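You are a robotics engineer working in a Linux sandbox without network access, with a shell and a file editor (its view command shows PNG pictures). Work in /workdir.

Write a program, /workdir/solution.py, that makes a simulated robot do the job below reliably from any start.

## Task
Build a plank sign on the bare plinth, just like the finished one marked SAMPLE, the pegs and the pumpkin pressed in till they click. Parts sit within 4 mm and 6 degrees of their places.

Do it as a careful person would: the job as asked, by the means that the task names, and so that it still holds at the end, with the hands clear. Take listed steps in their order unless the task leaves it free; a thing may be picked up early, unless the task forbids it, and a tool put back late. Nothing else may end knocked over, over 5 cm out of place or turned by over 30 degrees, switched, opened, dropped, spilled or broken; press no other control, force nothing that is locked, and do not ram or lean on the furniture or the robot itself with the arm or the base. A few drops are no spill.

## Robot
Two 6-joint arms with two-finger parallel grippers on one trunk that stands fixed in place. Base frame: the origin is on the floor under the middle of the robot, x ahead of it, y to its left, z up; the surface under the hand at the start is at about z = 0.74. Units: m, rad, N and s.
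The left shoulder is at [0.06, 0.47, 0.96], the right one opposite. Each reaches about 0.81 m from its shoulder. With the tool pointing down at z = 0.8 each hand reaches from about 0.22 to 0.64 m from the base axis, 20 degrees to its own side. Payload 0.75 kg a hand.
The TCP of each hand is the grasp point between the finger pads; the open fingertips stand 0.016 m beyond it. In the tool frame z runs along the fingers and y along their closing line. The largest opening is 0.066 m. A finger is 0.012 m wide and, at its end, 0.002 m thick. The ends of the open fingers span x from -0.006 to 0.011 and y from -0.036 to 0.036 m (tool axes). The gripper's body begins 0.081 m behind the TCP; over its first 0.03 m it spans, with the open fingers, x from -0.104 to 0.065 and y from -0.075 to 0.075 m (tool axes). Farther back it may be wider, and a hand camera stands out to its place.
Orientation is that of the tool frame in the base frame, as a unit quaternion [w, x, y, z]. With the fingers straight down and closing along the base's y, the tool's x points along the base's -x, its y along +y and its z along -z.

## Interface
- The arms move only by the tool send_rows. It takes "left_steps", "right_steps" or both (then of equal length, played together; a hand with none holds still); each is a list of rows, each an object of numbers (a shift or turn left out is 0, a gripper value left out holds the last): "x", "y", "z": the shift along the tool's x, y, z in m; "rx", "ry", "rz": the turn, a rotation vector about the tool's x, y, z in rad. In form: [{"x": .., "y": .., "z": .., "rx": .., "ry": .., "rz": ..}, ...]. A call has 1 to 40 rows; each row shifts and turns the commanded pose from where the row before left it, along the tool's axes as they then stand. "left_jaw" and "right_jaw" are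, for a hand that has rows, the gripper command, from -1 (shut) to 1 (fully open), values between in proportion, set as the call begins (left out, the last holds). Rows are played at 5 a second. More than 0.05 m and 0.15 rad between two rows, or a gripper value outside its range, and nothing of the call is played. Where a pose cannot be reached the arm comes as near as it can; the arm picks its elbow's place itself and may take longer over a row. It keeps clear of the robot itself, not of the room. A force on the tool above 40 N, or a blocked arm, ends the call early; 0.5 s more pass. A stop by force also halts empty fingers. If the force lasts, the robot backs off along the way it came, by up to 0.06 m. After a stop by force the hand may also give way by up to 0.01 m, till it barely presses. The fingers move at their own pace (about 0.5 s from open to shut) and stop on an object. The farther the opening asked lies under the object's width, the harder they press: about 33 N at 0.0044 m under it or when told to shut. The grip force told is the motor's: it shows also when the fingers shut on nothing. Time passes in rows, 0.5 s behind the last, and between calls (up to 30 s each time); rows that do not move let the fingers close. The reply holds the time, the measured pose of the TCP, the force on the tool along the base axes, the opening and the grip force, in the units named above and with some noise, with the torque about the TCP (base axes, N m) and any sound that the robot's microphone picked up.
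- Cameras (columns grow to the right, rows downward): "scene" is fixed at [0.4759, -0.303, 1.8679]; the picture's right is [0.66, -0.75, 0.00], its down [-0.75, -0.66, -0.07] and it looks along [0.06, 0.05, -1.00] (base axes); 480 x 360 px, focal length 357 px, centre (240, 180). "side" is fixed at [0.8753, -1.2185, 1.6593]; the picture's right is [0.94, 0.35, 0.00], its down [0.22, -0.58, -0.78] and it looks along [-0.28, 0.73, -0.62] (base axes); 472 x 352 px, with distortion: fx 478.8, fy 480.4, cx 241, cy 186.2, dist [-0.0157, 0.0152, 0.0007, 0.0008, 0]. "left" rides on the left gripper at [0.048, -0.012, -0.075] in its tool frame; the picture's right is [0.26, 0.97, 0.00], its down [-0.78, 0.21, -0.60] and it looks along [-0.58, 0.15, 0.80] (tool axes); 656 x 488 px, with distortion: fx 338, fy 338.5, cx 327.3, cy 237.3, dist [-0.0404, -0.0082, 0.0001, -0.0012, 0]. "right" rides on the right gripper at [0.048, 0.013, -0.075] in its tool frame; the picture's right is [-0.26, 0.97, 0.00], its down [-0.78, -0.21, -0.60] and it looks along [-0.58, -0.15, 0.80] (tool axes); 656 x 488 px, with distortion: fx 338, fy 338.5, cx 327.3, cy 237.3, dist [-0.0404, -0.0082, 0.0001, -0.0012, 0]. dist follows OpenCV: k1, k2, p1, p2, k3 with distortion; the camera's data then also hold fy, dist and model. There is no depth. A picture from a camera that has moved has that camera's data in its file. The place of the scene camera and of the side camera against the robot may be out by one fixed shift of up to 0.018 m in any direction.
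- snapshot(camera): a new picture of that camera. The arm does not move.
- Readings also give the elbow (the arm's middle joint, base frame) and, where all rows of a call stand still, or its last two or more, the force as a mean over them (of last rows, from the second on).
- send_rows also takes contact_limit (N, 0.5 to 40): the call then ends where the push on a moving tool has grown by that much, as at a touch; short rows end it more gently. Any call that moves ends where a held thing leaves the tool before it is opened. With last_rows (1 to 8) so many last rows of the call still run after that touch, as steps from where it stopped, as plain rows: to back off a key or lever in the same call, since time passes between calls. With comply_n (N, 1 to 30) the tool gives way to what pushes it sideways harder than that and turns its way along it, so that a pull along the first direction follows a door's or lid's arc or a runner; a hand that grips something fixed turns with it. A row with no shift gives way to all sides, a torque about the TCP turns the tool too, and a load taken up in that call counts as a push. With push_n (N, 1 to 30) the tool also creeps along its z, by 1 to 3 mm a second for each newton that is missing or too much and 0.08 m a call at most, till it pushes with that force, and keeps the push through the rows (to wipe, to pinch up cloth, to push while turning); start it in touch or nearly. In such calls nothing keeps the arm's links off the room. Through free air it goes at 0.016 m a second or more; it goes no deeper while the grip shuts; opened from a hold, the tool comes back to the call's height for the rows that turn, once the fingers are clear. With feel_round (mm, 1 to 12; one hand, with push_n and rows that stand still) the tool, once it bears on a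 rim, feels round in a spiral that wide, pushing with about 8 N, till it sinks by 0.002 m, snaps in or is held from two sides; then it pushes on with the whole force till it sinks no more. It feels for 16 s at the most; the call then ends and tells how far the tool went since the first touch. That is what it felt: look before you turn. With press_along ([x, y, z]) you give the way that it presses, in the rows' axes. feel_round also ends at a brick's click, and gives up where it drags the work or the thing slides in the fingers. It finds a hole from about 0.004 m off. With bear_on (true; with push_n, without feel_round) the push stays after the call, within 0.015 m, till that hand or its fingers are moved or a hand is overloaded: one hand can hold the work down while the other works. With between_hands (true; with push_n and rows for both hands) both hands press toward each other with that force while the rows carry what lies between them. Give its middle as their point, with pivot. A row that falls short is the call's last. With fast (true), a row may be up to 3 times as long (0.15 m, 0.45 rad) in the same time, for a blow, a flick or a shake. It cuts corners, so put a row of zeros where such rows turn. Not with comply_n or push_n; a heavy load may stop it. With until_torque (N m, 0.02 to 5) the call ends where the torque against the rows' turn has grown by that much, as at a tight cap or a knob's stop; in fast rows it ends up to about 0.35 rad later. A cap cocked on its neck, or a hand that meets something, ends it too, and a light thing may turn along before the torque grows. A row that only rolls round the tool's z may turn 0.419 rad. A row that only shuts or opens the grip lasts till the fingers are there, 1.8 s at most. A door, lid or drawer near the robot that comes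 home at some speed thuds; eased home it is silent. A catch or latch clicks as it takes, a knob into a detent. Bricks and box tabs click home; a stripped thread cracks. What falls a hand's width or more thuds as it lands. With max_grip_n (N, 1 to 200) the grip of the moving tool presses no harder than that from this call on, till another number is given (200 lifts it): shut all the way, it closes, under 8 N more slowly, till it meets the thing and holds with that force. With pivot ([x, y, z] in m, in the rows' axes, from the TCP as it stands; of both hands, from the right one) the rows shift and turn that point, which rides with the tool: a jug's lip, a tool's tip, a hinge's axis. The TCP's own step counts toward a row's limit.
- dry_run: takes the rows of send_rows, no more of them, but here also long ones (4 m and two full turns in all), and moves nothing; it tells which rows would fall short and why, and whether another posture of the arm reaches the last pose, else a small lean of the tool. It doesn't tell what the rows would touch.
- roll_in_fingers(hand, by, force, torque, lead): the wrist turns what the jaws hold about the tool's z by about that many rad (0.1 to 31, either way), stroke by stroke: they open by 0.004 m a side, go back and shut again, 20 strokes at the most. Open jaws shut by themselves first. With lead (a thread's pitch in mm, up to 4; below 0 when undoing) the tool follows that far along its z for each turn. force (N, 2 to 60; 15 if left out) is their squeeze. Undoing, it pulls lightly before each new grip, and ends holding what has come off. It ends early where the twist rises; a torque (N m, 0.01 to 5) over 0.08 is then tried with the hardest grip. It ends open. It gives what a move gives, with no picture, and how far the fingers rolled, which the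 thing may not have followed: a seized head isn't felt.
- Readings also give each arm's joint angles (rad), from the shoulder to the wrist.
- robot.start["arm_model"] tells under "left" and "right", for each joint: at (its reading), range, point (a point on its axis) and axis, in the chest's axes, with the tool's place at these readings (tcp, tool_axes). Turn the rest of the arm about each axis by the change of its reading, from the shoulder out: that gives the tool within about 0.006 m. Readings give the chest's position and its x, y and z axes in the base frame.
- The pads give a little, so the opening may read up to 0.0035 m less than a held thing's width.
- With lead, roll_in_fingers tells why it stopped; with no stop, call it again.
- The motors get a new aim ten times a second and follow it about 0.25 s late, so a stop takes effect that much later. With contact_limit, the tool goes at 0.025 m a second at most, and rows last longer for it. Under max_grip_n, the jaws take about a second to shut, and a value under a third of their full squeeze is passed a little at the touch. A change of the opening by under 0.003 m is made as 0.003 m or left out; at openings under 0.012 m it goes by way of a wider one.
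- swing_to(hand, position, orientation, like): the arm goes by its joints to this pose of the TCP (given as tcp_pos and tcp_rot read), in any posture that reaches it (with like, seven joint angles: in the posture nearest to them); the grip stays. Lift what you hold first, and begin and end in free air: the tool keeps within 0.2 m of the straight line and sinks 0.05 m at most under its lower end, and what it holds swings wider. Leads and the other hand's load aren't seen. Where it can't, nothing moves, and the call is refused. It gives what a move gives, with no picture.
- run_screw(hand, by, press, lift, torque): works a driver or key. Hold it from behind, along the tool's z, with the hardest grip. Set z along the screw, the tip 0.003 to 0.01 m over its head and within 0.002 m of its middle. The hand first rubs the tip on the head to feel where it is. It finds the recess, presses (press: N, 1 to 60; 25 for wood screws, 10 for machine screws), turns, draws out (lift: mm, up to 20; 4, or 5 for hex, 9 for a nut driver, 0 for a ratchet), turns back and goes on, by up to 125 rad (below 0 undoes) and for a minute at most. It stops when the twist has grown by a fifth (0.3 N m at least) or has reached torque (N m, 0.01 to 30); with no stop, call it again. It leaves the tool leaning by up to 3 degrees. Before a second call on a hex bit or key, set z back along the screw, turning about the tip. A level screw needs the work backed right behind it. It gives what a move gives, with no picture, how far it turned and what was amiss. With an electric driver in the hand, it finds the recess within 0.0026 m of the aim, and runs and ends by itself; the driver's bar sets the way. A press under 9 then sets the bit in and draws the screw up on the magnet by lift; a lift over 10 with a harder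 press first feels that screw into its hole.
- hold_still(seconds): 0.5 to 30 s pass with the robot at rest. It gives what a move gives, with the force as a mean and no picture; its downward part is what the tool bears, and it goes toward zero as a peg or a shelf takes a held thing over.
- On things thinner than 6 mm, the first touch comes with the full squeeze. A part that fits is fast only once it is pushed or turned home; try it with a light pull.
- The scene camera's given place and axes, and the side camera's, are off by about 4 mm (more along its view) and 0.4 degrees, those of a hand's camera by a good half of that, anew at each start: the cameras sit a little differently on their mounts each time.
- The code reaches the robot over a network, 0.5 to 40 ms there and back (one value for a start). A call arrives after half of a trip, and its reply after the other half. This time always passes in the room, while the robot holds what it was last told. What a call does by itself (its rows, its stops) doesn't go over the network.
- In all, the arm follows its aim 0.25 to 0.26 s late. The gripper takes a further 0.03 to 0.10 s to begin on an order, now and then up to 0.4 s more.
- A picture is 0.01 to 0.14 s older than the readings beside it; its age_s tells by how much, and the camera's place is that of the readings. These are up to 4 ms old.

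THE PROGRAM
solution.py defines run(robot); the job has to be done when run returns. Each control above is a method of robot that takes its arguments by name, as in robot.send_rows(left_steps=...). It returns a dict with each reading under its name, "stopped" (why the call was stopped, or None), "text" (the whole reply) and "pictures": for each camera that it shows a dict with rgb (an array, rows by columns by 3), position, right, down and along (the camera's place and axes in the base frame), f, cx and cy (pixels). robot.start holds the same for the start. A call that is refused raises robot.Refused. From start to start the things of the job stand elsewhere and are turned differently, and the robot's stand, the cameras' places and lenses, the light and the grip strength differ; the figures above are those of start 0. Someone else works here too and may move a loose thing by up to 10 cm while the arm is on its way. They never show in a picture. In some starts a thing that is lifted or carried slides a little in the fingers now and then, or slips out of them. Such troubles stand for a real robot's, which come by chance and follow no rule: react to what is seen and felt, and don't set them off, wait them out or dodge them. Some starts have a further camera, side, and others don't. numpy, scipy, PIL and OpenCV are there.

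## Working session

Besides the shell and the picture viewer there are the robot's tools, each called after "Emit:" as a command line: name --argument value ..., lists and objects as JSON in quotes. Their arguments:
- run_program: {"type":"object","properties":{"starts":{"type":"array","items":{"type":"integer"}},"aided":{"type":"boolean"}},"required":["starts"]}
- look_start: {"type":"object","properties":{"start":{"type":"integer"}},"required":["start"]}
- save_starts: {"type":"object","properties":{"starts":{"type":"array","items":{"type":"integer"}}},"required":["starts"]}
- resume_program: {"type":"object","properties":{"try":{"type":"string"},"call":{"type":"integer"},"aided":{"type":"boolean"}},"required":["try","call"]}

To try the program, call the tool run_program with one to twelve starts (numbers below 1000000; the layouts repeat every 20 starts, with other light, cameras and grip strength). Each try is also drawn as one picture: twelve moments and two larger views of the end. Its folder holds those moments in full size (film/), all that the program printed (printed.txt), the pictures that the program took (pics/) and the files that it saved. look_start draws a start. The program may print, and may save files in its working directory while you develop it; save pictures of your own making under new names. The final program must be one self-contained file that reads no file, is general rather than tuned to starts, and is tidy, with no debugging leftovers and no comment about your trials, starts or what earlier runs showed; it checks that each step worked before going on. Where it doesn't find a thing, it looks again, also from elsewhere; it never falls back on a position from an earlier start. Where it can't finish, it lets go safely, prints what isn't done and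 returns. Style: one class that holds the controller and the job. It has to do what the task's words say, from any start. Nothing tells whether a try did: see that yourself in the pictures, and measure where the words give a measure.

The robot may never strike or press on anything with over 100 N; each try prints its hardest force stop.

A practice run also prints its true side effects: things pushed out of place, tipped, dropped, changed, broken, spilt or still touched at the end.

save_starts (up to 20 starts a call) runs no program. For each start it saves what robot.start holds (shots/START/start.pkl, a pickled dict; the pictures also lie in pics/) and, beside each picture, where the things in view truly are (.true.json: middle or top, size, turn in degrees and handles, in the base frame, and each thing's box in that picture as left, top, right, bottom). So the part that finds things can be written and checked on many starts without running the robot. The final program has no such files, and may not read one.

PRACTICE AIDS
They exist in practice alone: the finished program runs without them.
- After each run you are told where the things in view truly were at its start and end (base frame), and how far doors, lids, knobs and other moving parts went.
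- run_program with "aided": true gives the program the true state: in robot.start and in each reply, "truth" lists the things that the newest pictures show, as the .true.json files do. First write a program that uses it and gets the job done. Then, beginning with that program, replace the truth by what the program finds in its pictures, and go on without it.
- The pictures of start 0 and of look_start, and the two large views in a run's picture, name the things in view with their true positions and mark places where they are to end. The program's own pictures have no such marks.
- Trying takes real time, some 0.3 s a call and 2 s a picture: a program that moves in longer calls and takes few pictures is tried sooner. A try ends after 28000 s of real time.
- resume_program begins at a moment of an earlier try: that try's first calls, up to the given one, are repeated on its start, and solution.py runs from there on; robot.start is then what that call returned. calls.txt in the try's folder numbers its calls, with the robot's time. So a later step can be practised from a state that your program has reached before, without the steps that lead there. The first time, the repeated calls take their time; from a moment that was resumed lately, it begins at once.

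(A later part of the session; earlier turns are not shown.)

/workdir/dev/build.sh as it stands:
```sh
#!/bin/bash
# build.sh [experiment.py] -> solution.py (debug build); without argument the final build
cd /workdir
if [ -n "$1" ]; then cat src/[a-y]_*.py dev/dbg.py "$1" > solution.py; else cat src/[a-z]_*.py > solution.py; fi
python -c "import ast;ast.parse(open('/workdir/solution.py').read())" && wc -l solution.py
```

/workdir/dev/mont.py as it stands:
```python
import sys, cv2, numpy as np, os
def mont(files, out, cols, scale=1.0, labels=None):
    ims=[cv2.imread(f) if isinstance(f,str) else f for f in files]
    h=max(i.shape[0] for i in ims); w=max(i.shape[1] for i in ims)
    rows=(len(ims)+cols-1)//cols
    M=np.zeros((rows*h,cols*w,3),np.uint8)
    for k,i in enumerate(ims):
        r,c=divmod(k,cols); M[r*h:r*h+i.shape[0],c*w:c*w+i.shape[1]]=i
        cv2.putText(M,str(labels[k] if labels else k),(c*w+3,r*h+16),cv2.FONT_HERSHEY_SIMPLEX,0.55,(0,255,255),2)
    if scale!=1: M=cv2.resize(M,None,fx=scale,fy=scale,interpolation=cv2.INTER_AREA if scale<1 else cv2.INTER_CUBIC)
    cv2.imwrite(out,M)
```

```bash
cd /workdir; cat src/i_handling.py dev/dbg.py dev/x2.py dev/mock.py dev/mockall.sh dev/ed.py dev/ck.py dev/m.py
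```

```text
    # ------------------------------------------------------------ taking and leaving

    def take_hold(self, plan):
        """Looks at a thing from just before the grasp, then closes in and shuts the fingers."""
        thing, hand, hold = plan.thing, plan.hand, plan.hold
        expected = self.where(thing) @ plan.way
        self.make_way(hand, self.solve(hand, [expected] + [T @ hold.T for T in plan.poses]))
        self.look_from(hand, self.solve(hand, expected @ hold.back))
        if not thing.fits and not self.confirm(thing, hand):
            thing.known = False
            raise Trouble(f"the {thing.name} is not where it was")
        T = self.where(thing) @ plan.way
        if np.linalg.norm(untwist(inv(expected) @ T) * (1, 1, 1, 0.05, 0.05, 0.05)) > 0.012:
            raise Trouble(f"the {thing.name} has shifted")
        self.travel(hand, self.solve(hand, T @ hold.back))
        self.jaws(hand, min(OPENING, hold.width + SPARE))
        for back, within in ((0.016, 0.0015), (0, 0.0018)):
            self.steer(hand, [T @ shift(0, 0, -back)], 0.008)
            self.settle(hand, T @ shift(0, 0, -back), hold.pinch, within, tries=3)
        self.jaws(hand, 0)

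    def pick(self, plan):
        thing, hand, hold, arm = plan.thing, plan.hand, plan.hold, self.arms[plan.hand]
        if thing.form.pieces:
            self.rename(thing, plan.way @ inv(hold.T))
            plan.way = hold.T
        self.take_hold(plan)
        if arm.width < hold.width * 0.8 - 0.004:
            self.let_go(hand, hold)
            raise Trouble(f"the grasp missed the {thing.name}")
        inside = inv(self.tool(hand)) @ self.where(thing)
        pinch = move(inside @ hold.T, hold.pinch)
        inside = shift(0, -pinch[1], 0) @ turn(swing((inside @ hold.T)[:3, 1], Y), pinch) @ inside
        self.steer(hand, [shift(0, 0, self.lift_of(thing)) @ self.tool(hand)], 0.008)
        frame = self.tool(hand) @ shift(pinch)
        self.put(thing, self.tool(hand) @ inside, SLIP + (0, 0, 0, 0.06, 0, 0.06) * np.array(bool(thing.form.pieces)), hand, frame)
        arm.held, arm.hold, thing.seated = thing, hold, False
        self.check_grip(thing, hold.width)

    def check_grip(self, thing, width):
        if abs(self.arms[thing.parent].width - width + 0.002) > 0.003 + 0.1 * width:
            raise Trouble(f"the {thing.name} is not held as it should be")

    def let_go(self, hand, hold):
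        """Opens the fingers and backs off."""
        self.jaws(hand, min(OPENING, hold.width + SPARE))
        self.steer(hand, [self.tool(hand) @ hold.back], 0.01)

    def release(self, thing, T, spread, parent=None):
        """Lets go of a thing, which is expected to come to rest at T."""
        hand, arm = thing.parent, self.arms[thing.parent]
        self.put(thing, T, spread, parent)
        arm.held = None
        self.let_go(hand, arm.hold)

    def posture_for(self, thing, T):
        return self.solve(thing.parent, T @ inv(thing.value))

    def guide(self, thing, poses, step=0.004, force=None, point=(0, 0, 0)):
        """Moves a held thing through poses, perhaps pushing with one of its points."""
        push = None if force is None else (np.asarray(force, float), move(thing.value, point))
        return self.steer(thing.parent, [T @ inv(thing.value) for T in poses], step, push)

    def align(self, thing, T, point=(0, 0, 0), **how):
        self.guide(thing, [T], 0.006)
        return self.settle(thing.parent, T @ inv(thing.value), move(thing.value, point), **how)

    def miss(self, thing, T, point=(0, 0, 0)):
        """How far a point of a thing is from where it would be at pose T."""
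        return move(self.where(thing), point) - move(T, point)

    def hover(self, thing, task):
        """Carries a held thing to over the easiest goal; that goal."""
        hand = thing.parent
        hold = Record(**{**vars(self.arms[hand].hold), "T": inv(thing.value)})
        _, goal = self.choose_goal(hand, thing, hold, task, self.obstacles(but=[thing]))
        if goal is None:
            raise Trouble(f"the {thing.name} can't be set down the way it is held")
        self.travel(hand, self.posture_for(thing, shift(0, 0, task.rise) @ goal))
        return goal

    def park(self, thing, way):
        """Lays a part down at a better place."""
        plan = self.plan_parking(thing, way)
        if plan is None:
            raise Trouble(f"the {thing.name} can't be moved to a better place")
        self.pick(plan)
        goal = self.hover(thing, plan.task)
        self.align(thing, shift(0, 0, 0.008) @ goal, within=0.003, tries=2)
        self.guide(thing, [goal], force=-1.5 * Z)
        self.release(thing, goal, TUMBLE if thing.form.pieces else NUDGE / 3)

    def drag(self, way):
        """Pulls the plinth by a socket's wall along as much of its way as one grasp allows."""
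        plan = self.plan_drag(way)
        if plan is None:
            raise Trouble("no hand can pull the plinth")
        hand, arm = plan.hand, self.arms[plan.hand]
        self.take_hold(plan)
        inside = inv(self.tool(hand)) @ self.where(self.plinth)
        if abs(arm.width - plan.hold.width) < 0.008:
            self.steer(hand, [T @ inv(inside) for T in plan.poses], 0.01, push=(-2 * Z, plan.hold.pinch))
        T = self.tool(hand) @ inside
        self.put(self.plinth, flat(*T[:2, 3], yaw_of(T)), (0.006, 0.006, 0.0002, 0.001, 0.001, 0.06))
        self.let_go(hand, plan.hold)
        if not self.confirm(self.plinth, hand):
            self.plinth.known = False

    # ------------------------------------------------------------ setting parts in

    def watch(self, thing, partners, point, goal):
        """Measures a held part against those it goes into, with the other hand's camera."""
        hand, view, seen = thing.parent, None, False
        self.doubt(thing, SLIP, self.tool(hand))
        start = self.where(thing)
        avoid = [self.posture_for(thing, T) for T in (start, between(start, goal, 0.5), goal)]
        for _ in range(3):
            view = self.look(OTHER[hand], [thing] + partners, move(self.where(thing), point), avoid=avoid, unlike=view) or view
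            seen = seen or bool(view and thing.fits)
            if seen and max(self.scatter(thing, partner, point) for partner in partners) < 0.0007:
                break
        if not seen:
            raise Trouble(f"the {thing.name} can't be made out in the hand")

    def seat_post(self, post, goal):
        """Dips one corner of the tenon into the socket, draws it into the socket's corner and rights it."""
        place = inv(self.where(self.plinth)) @ goal
        self.watch(post, [self.plinth], -TENON * Z, goal)
        goal, planes = self.where(self.plinth) @ place, self.obstacles(but=[post], arm=OTHER[post.parent])

        def leaning(way, inset, height):
            corner = way * TENON_HALF - TENON * Z
            return goal @ shift((TENON + height) * Z - inset * way) @ turn(0.12 * np.cross(Z, way), corner)

        def awkwardness(way):
            q = self.posture_for(post, leaning(way, 0, 0))
            return strain(q) + np.exp(-self.room(post.parent, q, planes) / 0.01)

        way = min((np.array([i, j, 0]) for i in (-1, 1) for j in (-1, 1)), key=awkwardness)
        corner, aside = way * TENON_HALF - TENON * Z, goal[:3, :3] @ unit(way)
        self.align(post, leaning(way, 0.0015, 0.003), corner, within=0.001)
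        self.guide(post, [leaning(way, 0.0012, -0.002)], 0.002, -1.5 * Z, corner)
        self.guide(post, [leaning(way, -0.0005, -0.003)], 0.002, 0.4 * aside - 1.5 * Z, corner)
        self.guide(post, [goal @ shift(0, 0, TENON - 0.007)], 0.003, 0.2 * aside - 2 * Z, corner)
        if self.miss(post, goal)[2] > TENON - 0.004:
            self.guide(post, [shift(0, 0, TENON + 0.012) @ goal])
            raise Trouble("the tenon missed its socket")
        self.guide(post, [goal], 0.004, -6 * Z)
        self.guide(post, [goal], 0.004, -1 * Z)
        self.release(post, goal, (0.0004, 0.0004, 0.002, 0.01, 0.01, 0.02), self.plinth)

    def bridge(self, goal, x):
        """A goal moved to lie centred between two points, one at x in each post's top."""
        ends = [move(self.where(post), (x, 0, POST_TOP)) for post in self.posts]
        along = (ends[1] - ends[0]) * (1, 1, 0)
        aside = (np.mean(ends, 0) - goal[:3, 3]) * (1, 1, 0)
        return shift(aside) @ turn(swing(goal[:3, 0], along * np.sign(along @ goal[:3, 0])), goal[:3, 3]) @ goal

    def seat_plank(self, plank, goal):
        """Dips one end into its groove, then the other, and lowers the plank as far as the hand can go."""
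        hand, place = plank.parent, inv(self.where(self.plinth)) @ goal
        depth = PLINTH_TOP + POST_TOP - place[2, 3]
        self.watch(plank, self.posts, 0 * Z, shift(0, 0, max(0, depth - 0.12)) @ goal)
        goal = self.bridge(self.where(self.plinth) @ place, 0)
        planes = self.obstacles(but=[plank], arm=OTHER[hand])

        def dipped(end, inset, height):
            return goal @ shift(-end * inset, 0, depth + height) @ turn(0.07 * end * Y, end * PLANK_HALF * X)

        end = min((-1, 1), key=lambda end: strain(self.posture_for(plank, dipped(end, 0, 0.004))))
        self.align(plank, dipped(end, 0.0035, 0.004), within=0.0015, lever=0.08)
        self.guide(plank, [dipped(end, 0.0035, -0.008), dipped(end, -0.002, -0.008),
                           goal @ shift(0.002 * end, 0, depth - 0.012), goal @ shift(0, 0, depth - 0.025)], 0.003)
        if self.miss(plank, goal)[2] > depth - 0.018:
            self.guide(plank, [shift(0, 0, depth + 0.016) @ goal])
            raise Trouble("the plank missed its grooves")
        lowest = depth - 0.025
        for height in np.r_[np.arange(lowest, 0.002, -0.004), 0.001]:
            if self.room(hand, self.posture_for(plank, shift(0, 0, height) @ goal), planes, 0.008 + SPARE) < 0:
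                break
            lowest = height
        self.guide(plank, [shift(0, 0, lowest) @ goal], 0.008)
        self.release(plank, goal, (0.001, 0.0005, 0.001, 0.01, 0.005, 0.004), self.plinth)

    def seat_rail(self, rail, goal):
        place = inv(self.where(self.plinth)) @ goal
        self.watch(rail, self.posts, 0 * Z, goal)
        goal = self.bridge(self.where(self.plinth) @ place, -0.004)
        self.align(rail, shift(0, 0, 0.003) @ goal, within=0.001, lever=0.08)
        self.guide(rail, [goal], 0.002, -1.0 * Z)
        self.release(rail, goal, (0.0015, 0.0015, 0.0005, 0.005, 0.003, 0.015), self.plinth)

    def seat_knob(self, thing, goal):
        """Sets a peg's or the pumpkin's tip into its hole and presses till it clicks."""
        form, base = thing.form, self.rail if thing.form is PEG else self.plinth
        shaft, tip = -form.tip - form.half_height, form.tip * Z
        self.watch(thing, [base], tip, goal)
        holes = [(x, 0, 0) for x in (-PEG_X, PEG_X)] if base is self.rail else [(*PUMPKIN_AT, 0)]
        hole = min(move(self.where(base), holes), key=lambda at: np.linalg.norm(at - goal[:3, 3]))
        goal = shift((hole - goal[:3, 3]) * (1, 1, 0)) @ goal
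        self.align(thing, shift(0, 0, shaft + 0.003) @ goal, tip, within=0.001)
        self.guide(thing, [shift(0, 0, shaft - 0.007) @ goal], 0.002, -1 * Z, tip)
        if self.miss(thing, goal)[2] > shaft - 0.003:
            self.guide(thing, [shift(0, 0, shaft + 0.012) @ goal])
            raise Trouble(f"the {thing.name} missed its hole")
        self.sounds.clear()
        for force in (3, 12, 16, 20, 23):
            self.guide(thing, [goal], 0.003, -force * Z)
            if "snap" in self.sounds:
                break
        self.guide(thing, [shift(0, 0, min(0, self.miss(thing, goal)[2])) @ goal], 0.003, -5 * Z)
        self.release(thing, goal, (0.0005, 0.0005, 0.003, 0.02, 0.02, 0.02), self.plinth)


# ================================================================ development only
import time as _time, pickle as _pickle, io as _io, traceback as _tb, os as _os
np.set_printoptions(precision=3, suppress=True, linewidth=200)
_FORMS = {k: v for k, v in list(globals().items()) if isinstance(v, Record) and hasattr(v, 'cloud')}
_LOG = []


def L(*a):
    _LOG.append(' '.join(('%.3f' % x) if isinstance(x, (float, np.floating)) else str(x) for x in a))


class _P(_pickle.Pickler):
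    def persistent_id(self, o):
        if isinstance(o, Record):
            return next((k for k, v in _FORMS.items() if v is o), None)


class _U(_pickle.Unpickler):
    def persistent_load(self, k):
        return _FORMS[k]


class Spy:
    def __init__(s, robot):
        s.r, s.start, s.Refused, s.n, s.truth, s.t = robot, robot.start, robot.Refused, 0, {}, 0

    def __getattr__(s, name):
        def call(**k):
            s.n += 1
            r = getattr(s.r, name)(**k)
            s.t = r.get('time_s', s.t)
            if r.get('truth'): s.truth = r['truth']
            if r.get('stopped'): L('   STOP', s.n, r['stopped'])
            if r.get('heard'): L('   HEARD', s.n, r['heard'])
            return r
        return call


def mm(v): return np.round(np.asarray(v) * 1e3, 1)
def err(A, B):
    d = untwist(inv(A) @ B); return '%s mm %s deg' % (mm(d[:3]), np.round(np.degrees(d[3:]), 1))


class Debug(SignBuilder):
    def __init__(self, robot, state=None):
        if state is None:
            super().__init__(Spy(robot))
        else:
            self.robot = Spy(robot); d = _U(open(state, 'rb')).load(); self.robot.n = d.pop('_n'); vars(self).update(d)
            self.take_in(robot.start)

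    def save(self, name):
        d = {k: v for k, v in vars(self).items() if k != 'robot'}; d['_n'] = self.robot.n
        d['reading'] = {k: v for k, v in d['reading'].items() if k != 'pictures'}
        with open('ck_%03d_%s.pkl' % (self.robot.n, name), 'wb') as f: _P(f).dump(d)

    def draw(self, view, things=None):
        im = np.uint8(view.rgb)[..., ::-1].copy(); m = self.outline(view, things or self.present(), spacing=6)
        if m is not None:
            o, p = find_edges(view.rgb, m.pixels, m.normals, 3); ok = ((p > 0) & (abs(o) < (.9 + 1.2 * m.slop)[:, None])).any(1)
            for u, k in zip(m.pixels, ok): cv2.circle(im, tuple((u + .5).astype(int)), 1, (0, 255, 0) if k else (0, 0, 255), -1)
        cv2.imwrite('v%03d_%s.jpg' % (self.robot.n, view.camera), im)

    def study(self, view):
        C = self.eye(view)[0]
        if view.camera != 'scene' and KEEP: self.save('pre'); _pickle.dump((view.camera, view.lens), open('pic_%03d.pkl' % self.robot.n, 'wb'))
        super().study(view)
        d = untwist(inv(C) @ self.eye(view)[0])
        L('  see', self.robot.n, view.camera, 'd %.1fmm %.1fdeg' % (np.linalg.norm(d[:3]) * 1e3, np.degrees(np.linalg.norm(d[3:]))),
          'ok:', sum(t.fits is True for t in self.present()), 'bad:', [t.name for t in self.present() if t.fits is False])
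        self.draw(view)
        return view


    def state(self, hand):
        a = self.arms[hand]
        return 'F', np.round(self.reading[hand + '_force']).astype(int), 'lead', np.round(mm(a.sent - a.q)).astype(int), 'w %.1f' % (a.width * 1e3)

    def guide(self, thing, poses, step=0.004, force=None, point=(0, 0, 0)):
        r = super().guide(thing, poses, step, force, point)
        R = self.where(self.plinth)[:3, :3]
        L('  guide', self.robot.n, 'f', None if force is None else np.round(force @ R, 1), 'miss', mm(self.miss(thing, poses[-1], point) @ R),
          'rot', np.round(np.degrees(untwist(self.where(thing) @ inv(poses[-1]))[3:] @ R), 1), *self.state(thing.parent))
        if FILM and force is not None: self.draw(self.snap(OTHER[thing.parent]))
        return r

    def settle(self, hand, T, *a, **k):
        n = self.robot.n; r = super().settle(hand, T, *a, **k)
        L('  settle', self.robot.n, 'tries', self.robot.n - n, 'left %.1f' % (r * 1e3))
        return r

    def follow(self, hand, path, pace=1.0, push=None):
        a = self.arms[hand]; q0, lead0 = a.q, a.sent - a.q
        r = super().follow(hand, path, pace, push)
        if push is None: STATS.append((hand == 'left', len(path), *q0, *(path[-1] - q0), *(a.q - q0), *lead0, *(a.sent - a.q)))
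        return r

    def jaws(self, hand, width):
        super().jaws(hand, width)
        if width == 0: L('  shut', self.robot.n, 'w %.1f' % (self.arms[hand].width * 1e3), 'grip', self.reading[hand + '_gripper_force'])

    def watch(self, thing, partners, point, goal):
        before = thing.value
        try: super().watch(thing, partners, point, goal)
        finally: L('  watch', self.robot.n, 'in hand', err(before, thing.value), 'scatter', [float(mm(self.scatter(thing, p, point))) for p in partners])

    def take_hold(self, plan):
        h = plan.hold
        L('  hold', plan.hand, 'cost %.1f' % getattr(plan, 'cost', 0), 'at', mm(move(h.T, h.pinch)), 'z', np.round(h.T[:3, 2], 2), 'y', np.round(h.T[:3, 1], 2), 'skew %.0f' % np.degrees(np.arcsin(abs((self.where(plan.thing) @ plan.way)[2, 1]))))
        super().take_hold(plan)
        if FILM: self.draw(self.snap(plan.hand))

    def mount(self, thing):
        L('> mount', thing.name, '@%d t=%.0f' % (self.robot.n, self.robot.t)); self.save('mount_' + thing.name)
        super().mount(thing)
        self.true_sign([thing])

    def true_sign(self, things=None):
        T = self.robot.truth; T = T.get('things', []) if isinstance(T, dict) else T
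        P = [t for t in T if 'bare' in t['name']]
        for thing in things or []:
            L('  est', thing.name, thing.fits, err(self.nearest_goal(thing), self.where(thing)))
        if P:
            P = flat(*P[0]['centre'][:2], np.radians(P[0]['yaw']))
            for t in T:
                c = move(inv(P), t['centre'])
                if abs(c[0]) < .14 and abs(c[1]) < .06 and 'bare' not in t['name'] and (things is None or min(np.linalg.norm(self.middle(x) - t['centre']) for x in things) < .025):
                    L('  true', t['name'], np.round(mm(c)), round(np.degrees(wrap(np.radians(t['yaw']) - yaw_of(P)))), t['tilt'])

    def nearest_goal(self, thing):
        W = self.where(thing)
        return min(self.task(thing).goals, key=lambda G: np.linalg.norm((G - W) * (.05, .05, .05, 1)))


KEEP = FILM = False
STATS = []


def traced(name, show=None):
    def f(self, *a, **k):
        t0, n0 = _time.process_time(), self.robot.n
        names = [getattr(x, 'name', x) for x in a if isinstance(x, str) or hasattr(x, 'name')]
        L('>', name, *names, '@%d t=%.0f' % (n0, self.robot.t))
        if name in CHECKPOINTS: self.save(name)
        try:
            r = getattr(SignBuilder, name)(self, *a, **k)
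        except Exception as e:
            L('!', name, repr(e)); raise
        if show: L('<', name, show(self, r, *a), 'cpu %.1f' % (_time.process_time() - t0))
        return r
    if hasattr(SignBuilder, name): setattr(Debug, name, f)


CHECKPOINTS = ('drag', 'draw_near')
for _n in ('survey', 'search', 'sort_planks', 'find_groove', 'draw_near', 'drag', 'park', 'pick', 'recover', 'release'):
    traced(_n)
traced('find', lambda s, r, v, t, *a: (r, s.where(t)[:3, 3], round(np.degrees(yaw_of(s.where(t))))))
traced('fit_knob', lambda s, r, v, t, *a: (r, s.where(t)[:3, 3], s.where(t)[:3, 2]))


def guarded(robot, body, state=None):
    t0 = _time.time(); b = Debug(robot, state)
    try:
        body(b)
    except Exception:
        L(_tb.format_exc()); print(_tb.format_exc().split('\n')[-2][:200])
    b.save('end'); np.save('stats.npy', np.array(STATS))
    print('calls', b.robot.n, 'sim %.0f real %.0f cpu %.0f' % (b.robot.t, _time.time() - t0, _time.process_time()))
    open('log.txt', 'w').write('\n'.join(_LOG) + '\n')

FILM = True
def run(robot):
    guarded(robot, lambda b: b.build())
"""Ideal-robot test of the planning on the saved layouts (optionally jittered)."""
from t import *
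import traceback
class Mock(SignBuilder):
    def __init__(s,lay,seed=0,jit=0):
        st=pickle.load(open(f'/workdir/shots/{lay}/start.pkl','rb')); super().__init__(Record(start=st))
        s.out=[]; s.rows=0; s.calls=0; s.snaps=0; r=np.random.default_rng(seed*100+lay); TR=truth(lay)
        get=lambda n:[t for t in TR if n in t['name']]
        P=lambda t:flat(*t['centre'][:2],np.radians(t['yaw']))
        pr=P(get('green plank')[0]); a,b=sorted(get('grooved post'),key=lambda t:-t['centre'][1])
        qr=flat(*(np.add(a['centre'],b['centre'])[:2]/2),np.radians(b['yaw']))@shift(0,-.05,0)
        sp=np.full(6,1e-4); s.cov*=1e-2
        s.put(s.plank_rack,pr,sp); s.put(s.post_rack,qr,sp); s.put(s.plinth,P(get('bare')[0]),sp)
        s.put(s.sample,flat(max(.79,pr[0,3]+.26),pr[1,3]+.02,np.radians(-78)),sp); s.put(s.rail,P(get('rail')[0])@rests(RAIL)[0],sp)
        s.posts[0].value=s.posts[0].value@turn(-np.pi/2*Z)
        for p in s.posts: p.form=POST
        s.planks=[s.planks[k] for k in(2,4,0,3,1)]
        for th,L in((s.pegs[0],get('cream')[:1]),(s.pegs[1],get('cream')[1:]),([s.pumpkin][0],get('orange wooden'))):
            t=L[0] if L else dict(centre=[.4,-.62,.76],tilt=84)
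            for _ in range(50):
                T=flat(*t['centre'][:2],r.uniform(-np.pi,np.pi))@rests(th.form)[2 if t['tilt']<20 else 0]
                T=T@shift(0,0,.012 if th.form is PEG else .004)
                if t['centre'][2]>.772 and t['tilt']>20: T=shift(0,0,.016)@T
                if gap(th.form,T,planes_of(s.placed(s.present())))>-.001: break
            s.put(th,T,sp)
        s.table=np.zeros(MAP_SIZE,np.uint8); s.table[50:345,48:235]=1
        for h,a in s.arms.items(): a.q=a.aim=a.sent=s.resting(h); a.anchored=True; a.lags=0*a.lags
    def say(s,*a): s.out.append(' '.join('%.2f'%x if isinstance(x,(float,np.floating)) else str(x) for x in a))
    def follow(s,hand,path,pace=1.,push=None):
        a=s.arms[hand]; s.rows+=len(spaced([a.q]+list(path),pace))+1; s.calls+=1; a.q=a.aim=a.sent=path[-1]; s.sounds.append('snap')
    def jaws(s,hand,w): s.arms[hand].width=w or s.grip-.002; s.rows+=2; s.calls+=1
    def snap(s,c): s.snaps+=1; return Record(camera=c,lens=s.lenses[c],q=s.arms[c].q,width=s.arms[c].width)
    def study(s,v):
        G=s.present(but=[s.sample]); m=s.outline(v,G)
        for t in G: t.fits=None
        if m is not None:
            gain=(m.across.T*m.weight)@m.across@s.cov; s.cov=s.cov-s.cov@np.linalg.solve(np.eye(len(gain))+gain,gain)
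            for t,n in zip(G,np.bincount(m.owner,minlength=len(G))): t.fits=True if n>=14 else None
        return v
    def take_hold(s,p):
        s.grip=p.hold.width; T=s.where(p.thing)@p.way
        skew=0 if p.thing.form.pieces else np.degrees(untwist(inv(p.hold.T)@p.way)[3])
        s.say(' ',p.thing.name[:3]+p.thing.name[-1],p.hand[0],'c%.1f'%getattr(p,'cost',0),'t%.0f'%np.degrees(np.arccos(-np.clip(p.hold.T[2,2],-1,1))),*(['SKEW%.0f'%skew] if abs(skew)>1 else []),*(['cl%.0f'%np.degrees(np.arcsin(T[2,1]))] if p.thing.form.pieces and abs(T[2,1])>.1 else []))
        super().take_hold(p)
    def park(s,t,way): s.say('| PARK'); super().park(t,way)
    def drag(s,way): s.say('| DRAG',len(way),'->%.2f %.2f %.0f'%(*way[-1][:2,3],np.degrees(yaw_of(way[-1])))); super().drag(way)
    def mount(s,t): s.say('|'); super().mount(t)
    def survey(s): pass
    def route(s,h,g,pl):
        r=super().route(h,g,pl); a=s.arms[h]
        if r is None: s.say('NOROUTE',*[s.room(h,q,pl,load=a.held and (a.held.form,a.held.value))*1e3 for q in(a.q,g)],a.width*1e3,s.tool(h)[:3,3],s.tool(h,g)[:3,3])
        return r
if __name__=='__main__':
    seed=int(sys.argv[1])
    for lay in map(int,sys.argv[2:]):
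        b=Mock(lay,seed); t0=time.time()
        try: b.build(); res='ok'
        except Trouble as e: res='FAIL '+str(e)+' @'+'>'.join(f.name for f in traceback.extract_tb(e.__traceback__)[2:] if 'sol.py' in f.filename)
        print(lay,res,'cpu %.0f sim %.0f snaps %d'%(time.time()-t0,b.rows*.2+b.calls*.5,b.snaps),' '.join(b.out).replace('   ',' ') if res!="ok" or os.environ.get("V") else " ".join(o for o in b.out if "|" in o and len(o)>1),flush=True)
#!/bin/bash
cd /workdir; export OMP_NUM_THREADS=1 OPENBLAS_NUM_THREADS=1; python dev/t.py
python dev/mock.py $1 0 1 2 3 4 5 6 7 8 9 > dev/o1.txt 2>&1 & sleep 1
python dev/mock.py $1 10 11 12 13 14 15 16 17 18 19 > dev/o2.txt 2>&1; wait; cat dev/o1.txt dev/o2.txt
import os; os.chdir('/workdir')
import glob
def path(p): return p if '/' in p else glob.glob(f'src/{p}_*.py')[0]
def sub(p,a,b):
    p=path(p); s=open(p).read(); assert a in s,(p,a); assert s.count(a)==1,(p,a,'many'); open(p,'w').write(s.replace(a,b))
def cut(p,a,z,b):
    "replace from the start of a up to the start of z (or the end) by b"
    p=path(p); s=open(p).read(); i=s.index(a); j=s.index(z,i+1) if z else len(s); open(p,'w').write(s[:i]+b+s[j:])
from t import *
import sol
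FORMS={k:v for k,v in vars(sol).items() if isinstance(v,Record) and hasattr(v,'cloud')}
class U(pickle.Unpickler):
    def persistent_load(s,k): return FORMS[k]
def ck(f,cls=SignBuilder):
    b=object.__new__(cls); vars(b).update(U(open(glob.glob('/workdir/runs/'+f+'*')[0],'rb')).load()); return b
import sys,glob
from mont import mont
run=glob.glob(f'/workdir/runs/{sys.argv[1]}*')[0]; cols=int(sys.argv[2]); sc=float(sys.argv[3])
fs=[]
for a in sys.argv[4:]:
    if '-' in a:
        lo,hi=map(int,a.split('-')); fs+=[f for f in sorted(glob.glob(run+'/v*.jpg')) if lo<=int(f.split('/')[-1][1:].split('_')[0])<=hi]
    else: fs+=sorted(glob.glob(run+'/v%03d*.jpg'%int(a)))
mont(fs,'/workdir/dev/a.png',cols,sc,[f.split('/')[-1][:-4] for f in fs])
```

```bash
cd /workdir; cat dev/lay.py dev/t.py; python dev/lay.py | head -60; ls runs
```

```text
import json,numpy as np,cv2,sys
def things(start):
    T={}
    for c in('scene','left','right','side'):
        try: L=json.load(open(f'shots/{start}/pics/000_{c}.true.json'))['things']
        except FileNotFoundError: continue
        for t in L: T[(t['name'],tuple(t['centre']))]=t
    return list(T.values())
if __name__=='__main__':
    ims=[]
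    S=270
    for s in range(20):
        im=np.full((int(.85*S),int(1.35*S),3),255,np.uint8)
        px=lambda p:(int((.62-p[1])*S),int((.95-p[0])*S))
        for y in(.47,-.47):
            for r in(.56,.72): cv2.circle(im,px((.06,y)),int(r*S),(200,200,200),1)
        cv2.line(im,px((.2,1)),px((.2,-1)),(0,0,0),1)
        for t in things(s):
            n=t['name']; c=np.array(t['centre'][:2]); a=np.radians(t['yaw']); R=np.array([[np.cos(a),-np.sin(a)],[np.sin(a),np.cos(a)]])
            sz={'bare sign plinth':(.27,.1,(0,0,200)),'post and peg rack':(.2,.16,(0,150,200)),'plank rack':(.21,.24,(0,150,200)),'sign cap rail':(.25,.032,(200,0,0)),'grooved post':(.026,.026,(0,0,0))}.get(n)
            if n.endswith(' plank'): sz=(.19,.008,(0,150,0))
            if 'sample' in n.lower(): sz=(.27,.1,(100,100,100))
            if sz:
                P=np.array([px(c+R@[i*sz[0]/2,j*sz[1]/2]) for i,j in((1,1),(1,-1),(-1,-1),(-1,1))]); cv2.polylines(im,[P],True,sz[2],1,cv2.LINE_AA)
                if 'plinth' in n:
                    for k in(-1,1): cv2.circle(im,px(c+R@[k*.1,.022]),3,(0,0,200),-1)
            elif 'pumpkin' in n and t['centre'][2]<.78 and c[0]<.73: cv2.circle(im,px(c),5,(0,100,255) if 'orange' in n else (200,0,200),-1)
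        cv2.putText(im,str(s),(3,14),0,.5,(0,0,0)); cv2.rectangle(im,(0,0),im.shape[1::-1],(0,0,0)); ims.append(im)
    cv2.imwrite('dev/a.png',np.vstack([np.hstack(ims[i:i+4]) for i in range(0,20,4)]))
    print([t['name'] for t in things(0)])
import sys,json,glob,pickle,time,os
sys.path.insert(0,'/workdir/dev')
src=''.join(open(f).read() for f in sorted(glob.glob('/workdir/src/[a-y]_*.py')))
open('/workdir/dev/sol.py','w').write(src)
from sol import *
from lay import things as truth
from mont import mont
np.set_printoptions(precision=3,suppress=True,linewidth=200)
def load(f):
    p=json.load(open(f[:-4]+'.json')); p['rgb']=cv2.imread(f)[...,::-1].copy(); return p
def draw(b,view,things=None,sc=1,crop=None):
    im=cv2.resize(np.uint8(view.rgb)[...,::-1].copy(),None,fx=sc,fy=sc,interpolation=cv2.INTER_CUBIC)
    m=b.outline(view,things or b.present(),spacing=4 if sc>1 else 6)
    if m is not None:
        o,p=find_edges(view.rgb,m.pixels,m.normals,3); ok=((p>0)&(abs(o)<(.9+1.2*m.slop)[:,None])).any(1)
        for u,k in zip(m.pixels,ok): cv2.circle(im,tuple(((u+.5)*sc).astype(int)),1,(0,255,0) if k else (0,0,255),-1)
    return im
['bare sign plinth', 'grooved post', 'grooved post', 'green plank', 'orange plank', 'white plank', 'red plank', 'yellow plank', 'sign cap rail', 'cream pumpkin peg', 'cream pumpkin peg', 'orange wooden pumpkin', 'plank rack', 'post and peg rack']
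002_start1
003_start0
004_start0
005_start0
006_start7
006_start8
007_start4
008_start20
008_start21
008_start22
008_start23
008_start24
008_start25
008_start26
008_start27
008_start28
008_start29
009_start3
010_start23
010_start24
011_start26
011_start39
012_start39
013_start39
```

View /workdir/start0/pics/000_scene.png

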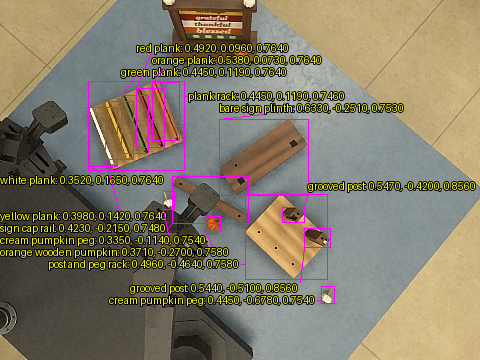

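View /workdir/dev/a.png

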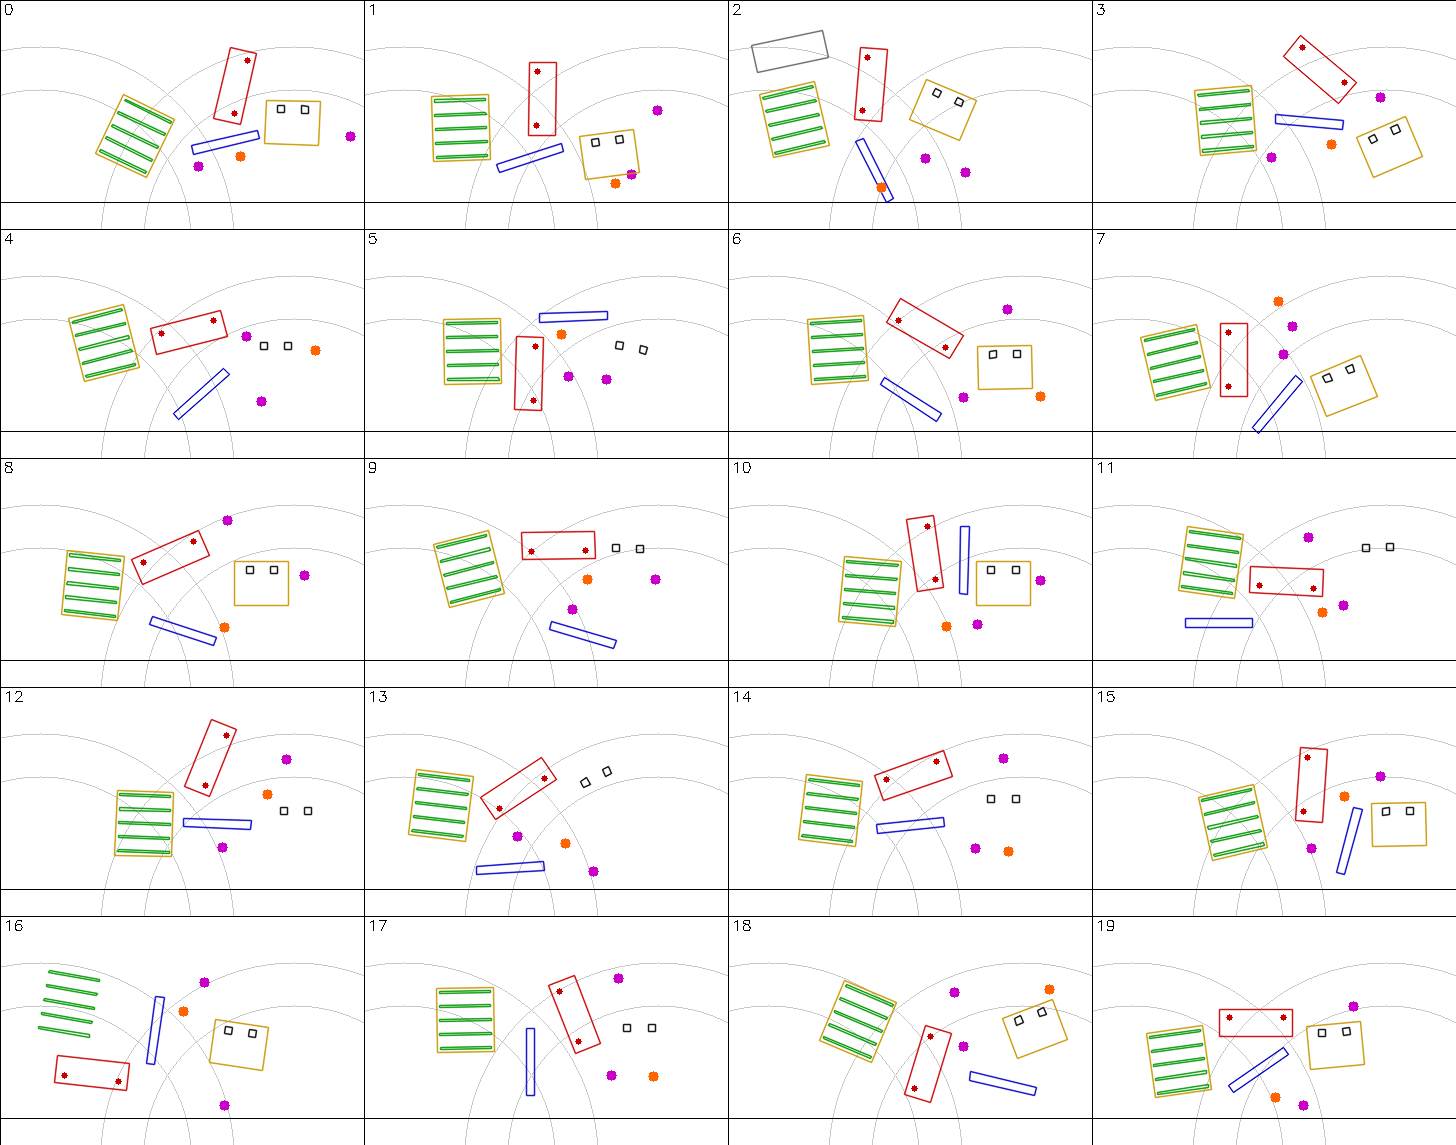

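```bash
cd /workdir; dev/build.sh dev/x2.py
```

```text
2044 solution.py
```

Emit:
run_program --starts '[39,26]' --aided true

```text
start 39: the program ran to its end; ended at 306 s after 104 calls; force stops 0; side effects: ps pumpkin is still touched; picture: runs/014_start39/film.png
truly, at the start (base frame, m): bare sign plinth middle [0.553, 0.012, 0.753], turned -90.0 degrees; grooved post middle [0.516, -0.232, 0.856], turned -175.0 degrees; grooved post middle [0.523, -0.322, 0.856], turned -85.0 degrees; green plank middle [0.41, 0.298, 0.764], turned -82.0 degrees; orange plank middle [0.513, 0.313, 0.764], turned -82.0 degrees; white plank middle [0.307, 0.283, 0.764], turned -82.0 degrees; red plank middle [0.462, 0.305, 0.764], turned -82.0 degrees; yellow plank middle [0.359, 0.29, 0.764], turned -82.0 degrees; sign cap rail middle [0.38, 0.004, 0.748], turned -55.0 degrees; cream pumpkin peg middle [0.615, -0.349, 0.754], turned -93.0 degrees; cream pumpkin peg middle [0.248, -0.165, 0.754], turned 78.0 degrees; orange wooden pumpkin middle [0.279, -0.059, 0.762], turned 20.0 degrees; post and peg rack middle [0.47, -0.281, 0.758], turned -85.0 degrees; plank rack middle [0.41, 0.298, 0.746], turned -82.0 degrees
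truly, at the end (base frame, m): bare sign plinth middle [0.363, 0.074, 0.753], turned -179.0 degrees; grooved post middle [0.516, -0.232, 0.856], turned -175.0 degrees; grooved post middle [0.523, -0.322, 0.856], turned -85.0 degrees; green plank middle [0.41, 0.298, 0.764], turned -82.0 degrees; orange plank middle [0.513, 0.313, 0.764], turned -82.0 degrees; white plank middle [0.307, 0.283, 0.764], turned -82.0 degrees; red plank middle [0.462, 0.305, 0.764], turned -82.0 degrees; yellow plank middle [0.359, 0.29, 0.764], turned -82.0 degrees; sign cap rail middle [0.57, 0.479, 0.748], turned -60.0 degrees; cream pumpkin peg middle [0.615, -0.349, 0.754], turned -93.0 degrees; cream pumpkin peg middle [0.248, -0.165, 0.754], turned 78.0 degrees; orange wooden pumpkin middle [0.278, 0.099, 0.807], turned -163.0 degrees; plank rack middle [0.41, 0.298, 0.746], turned -82.0 degrees; post and peg rack middle [0.47, -0.281, 0.758], turned -85.0 degrees
<run_path>.Trouble: the pumpkin missed its hole
calls 104 sim 306 real 434 cpu 53

start 26: the program ran to its end; ended at 389 s after 156 calls; force stops 0; side effects: ps post is still touched; picture: runs/014_start26/film.png
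truly, at the start (base frame, m): bare sign plinth middle [0.58, -0.11, 0.753], turned 60.0 degrees; grooved post middle [0.485, -0.361, 0.856], turned -179.0 degrees; grooved post middle [0.487, -0.451, 0.856], turned -89.0 degrees; green plank middle [0.502, 0.213, 0.764], turned -86.0 degrees; orange plank middle [0.606, 0.219, 0.764], turned -86.0 degrees; white plank middle [0.398, 0.206, 0.764], turned -86.0 degrees; red plank middle [0.554, 0.216, 0.764], turned -86.0 degrees; yellow plank middle [0.45, 0.209, 0.764], turned -86.0 degrees; sign cap rail middle [0.32, -0.057, 0.748], turned -123.0 degrees; cream pumpkin peg middle [0.327, -0.254, 0.754], turned 148.0 degrees; cream pumpkin peg middle [0.653, -0.416, 0.754], turned -168.0 degrees; orange wooden pumpkin middle [0.329, -0.537, 0.762], turned -127.0 degrees; post and peg rack middle [0.436, -0.407, 0.758], turned -89.0 degrees; plank rack middle [0.502, 0.213, 0.746], turned -86.0 degrees
truly, at the end (base frame, m): bare sign plinth middle [0.287, 0.025, 0.753], turned 86.0 degrees; grooved post middle [0.485, -0.361, 0.856], turned -179.0 degrees; grooved post middle [0.272, 0.126, 0.88], turned -94.0 degrees; green plank middle [0.502, 0.213, 0.764], turned -86.0 degrees; orange plank middle [0.606, 0.219, 0.764], turned -86.0 degrees; white plank middle [0.398, 0.206, 0.764], turned -86.0 degrees; red plank middle [0.554, 0.216, 0.764], turned -86.0 degrees; yellow plank middle [0.45, 0.209, 0.764], turned -86.0 degrees; sign cap rail middle [0.511, -0.652, 0.748], turned -180.0 degrees; cream pumpkin peg middle [0.327, -0.254, 0.754], turned 148.0 degrees; cream pumpkin peg middle [0.653, -0.416, 0.754], turned -168.0 degrees; orange wooden pumpkin middle [0.318, 0.108, 0.777], turned -104.0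 degrees; plank rack middle [0.502, 0.213, 0.746], turned -86.0 degrees
<run_path>.Trouble: the tenon missed its socket
calls 156 sim 389 real 583 cpu 66
```

```bash
cd /workdir; tail -32 runs/014_start39/log.txt; echo; tail -62 runs/014_start26/log.txt
```

```text
  see 80 right d 0.6mm 0.1deg ok: 4 bad: []
  settle 83 tries 0 left 0.6
  settle 84 tries 0 left 0.7
  shut 85 w 42.5 grip 32.300
  see 90 left d 0.4mm 0.0deg ok: 8 bad: []
  see 92 left d 0.4mm 0.1deg ok: 7 bad: []
  see 94 left d 0.5mm 0.1deg ok: 5 bad: ['plinth']
  watch 94 in hand [ 0.7  0.1 -0.9] mm [ 0.8  2.5 -0.2] deg scatter [0.6]
  guide 95 f None miss [ 1.1  1.6 -0.5] rot [ 0.   0.1 -0.1] F [ -9 -18   1] lead [  2  -2 -23  -2  11   3] w 42.5
  settle 101 tries 6 left 3.2
  guide 102 f [-0. -0. -1.] miss [ 3.6 -3.   7. ] rot [-0.6 -0.6  0.1] F [-10 -17  12] lead [ -7   7  -9 -12 -14   2] w 42.5
  guide 104 f None miss [-0.8 -0.3 -1.5] rot [-0.1  0.1 -0.1] F [ 1  2 -8] lead [ -4 -50 -13  -1   6   4] w 42.1
Traceback (most recent call last):
  File "solution.py", line 2035, in guarded
    body(b)
    ~~~~^^^
  File "solution.py", line 2044, in <lambda>
    guarded(robot, lambda b: b.build())
                             ~~~~~~~^^
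  File "solution.py", line 1867, in build
    self.mount(thing)
    ~~~~~~~~~~^^^^^^^
  File "solution.py", line 1986, in mount
    super().mount(thing)
    ~~~~~~~~~~~~~^^^^^^^
  File "solution.py", line 1848, in mount
    seat(thing, goal)
    ~~~~^^^^^^^^^^^^^
  File "solution.py", line 1813, in seat_knob
    raise Trouble(f"the {thing.name} missed its hole")
<run_path>.Trouble: the pumpkin missed its hole


  settle 86 tries 0 left 0.8
  shut 87 w 41.8 grip 33.500
  guide 91 f None miss [-0.7  3.  -1.1] rot [0.6 0.1 0.1] F [-5 -3  4] lead [ -2  -5  -2   4 -11  -1] w 41.8
  settle 92 tries 1 left 1.3
  guide 93 f [ 0.   0.  -1.5] miss [-0.6 -0.2  0.8] rot [-0.  -0.1  0.1] F [-12  -7   6] lead [  1   1 -14  -2  -7   6] w 41.8
> release pumpkin @94 t=267
> pick @96 t=270
  hold right cost 0.5 at [0. 0. 0.] z [-0.5   0.   -0.87] y [0. 1. 0.] skew 0
  see 99 right d 1.0mm 0.1deg ok: 5 bad: []
  settle 103 tries 1 left 0.7
  settle 106 tries 2 left 0.9
  shut 107 w 42.0 grip 32.700
  see 112 left d 0.3mm 0.1deg ok: 7 bad: ['post rack']
  see 114 left d 0.7mm 0.1deg ok: 8 bad: []
  watch 114 in hand [0.3 0.  0. ] mm [1.1 3.3 0. ] deg scatter [0.5]
  guide 115 f None miss [-1.   2.  -2.2] rot [-0.2  0.5  0.4] F [-12 -19   2] lead [  1   0 -25   4   2   2] w 42.0
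  settle 116 tries 1 left 0.9
  guide 117 f [ 0. -0. -1.] miss [0.3 0.5 0.7] rot [-0.1 -0.   0.5] F [ -9 -14   4] lead [ -5   3 -19   2   1   3] w 42.0
  guide 119 f [ 0. -0. -3.] miss [-0.8 -0.1 -0.5] rot [-0.1  0.1  0.6] F [3 3 6] lead [ -2   6 -10  -6   3   8] w 42.0
  guide 121 f [  0.  -0. -12.] miss [-3.2  0.3 -0.5] rot [-0.7  0.8  0.7] F [ 8 14  2] lead [  1 -15  -6 -16  16   4] w 42.0
   HEARD 123 snap
  guide 123 f [  0.  -0. -16.] miss [-3.3 -0.1 -1.7] rot [-1.   1.   0.8] F [-2  4 14] lead [ -6  41  -2 -17  18   0] w 42.0
  guide 125 f [ 0. -0. -5.] miss [-2.9 -0.4 -0.4] rot [-0.3  0.6  0.8] F [ -8 -15  12] lead [ -2  14 -17  -1  -1   5] w 42.0
> release pumpkin plinth @126 t=327
  see 129 left d 1.0mm 0.1deg ok: 8 bad: []
  est pumpkin True [ 0.  -0.1 -1.4] mm [ 0.  -0.   0.1] deg
  true orange wooden pumpkin [ 85. -25.  37.] 170 0
> mount post @129 t=330
> pick @129 t=330
  hold right cost 0.8 at [  0.   0. 125.] z [-0.5   0.   -0.87] y [ 0. -1.  0.] skew 0
  see 133 right d 0.5mm 0.1deg ok: 10 bad: []
  settle 138 tries 2 left 0.5
  settle 139 tries 0 left 0.9
  shut 140 w 24.9 grip 32.500
  see 145 left d 1.5mm 0.2deg ok: 6 bad: []
  watch 145 in hand [ 0.2 -0.1 -1.1] mm [ 0.  -1.  -0.1] deg scatter [0.6]
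  guide 146 f None miss [-3.7  3.5 -4.8] rot [0.6 0.9 0.1] F [10 19 -2] lead [ -3 -53  -1  10 -10  -6] w 24.9
  settle 149 tries 3 left 0.6
  guide 150 f [ 0.  -0.  -1.5] miss [-0.3  0.6 -0.7] rot [ 0.  -0.2 -0. ] F [4 7 7] lead [-2  4 -8 -6  7  4] w 24.9
  guide 152 f [-0.3 -0.3 -1.5] miss [0.7 1.4 0.5] rot [-0.  -0.1  0.4] F [-8 -9  2] lead [ -8   0 -17 -14   3   0] w 24.9
  guide 154 f [-0.1 -0.1 -2. ] miss [-0.1 -1.3  4.1] rot [-0.3 -0.2 -0.4] F [ -8 -18   4] lead [ -2  10 -23   2  10  -4] w 24.9
  guide 156 f None miss [-0.1 -0.4  0.2] rot [-0.   0.  -0.2] F [ 1  3 -8] lead [  1 -52 -20   2   1   2] w 24.9
Traceback (most recent call last):
  File "solution.py", line 2035, in guarded
    body(b)
    ~~~~^^^
  File "solution.py", line 2044, in <lambda>
    guarded(robot, lambda b: b.build())
                             ~~~~~~~^^
  File "solution.py", line 1867, in build
    self.mount(thing)
    ~~~~~~~~~~^^^^^^^
  File "solution.py", line 1986, in mount
    super().mount(thing)
    ~~~~~~~~~~~~~^^^^^^^
  File "solution.py", line 1848, in mount
    seat(thing, goal)
    ~~~~^^^^^^^^^^^^^
  File "solution.py", line 1755, in seat_post
    raise Trouble("the tenon missed its socket")
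<run_path>.Trouble: the tenon missed its socket
```

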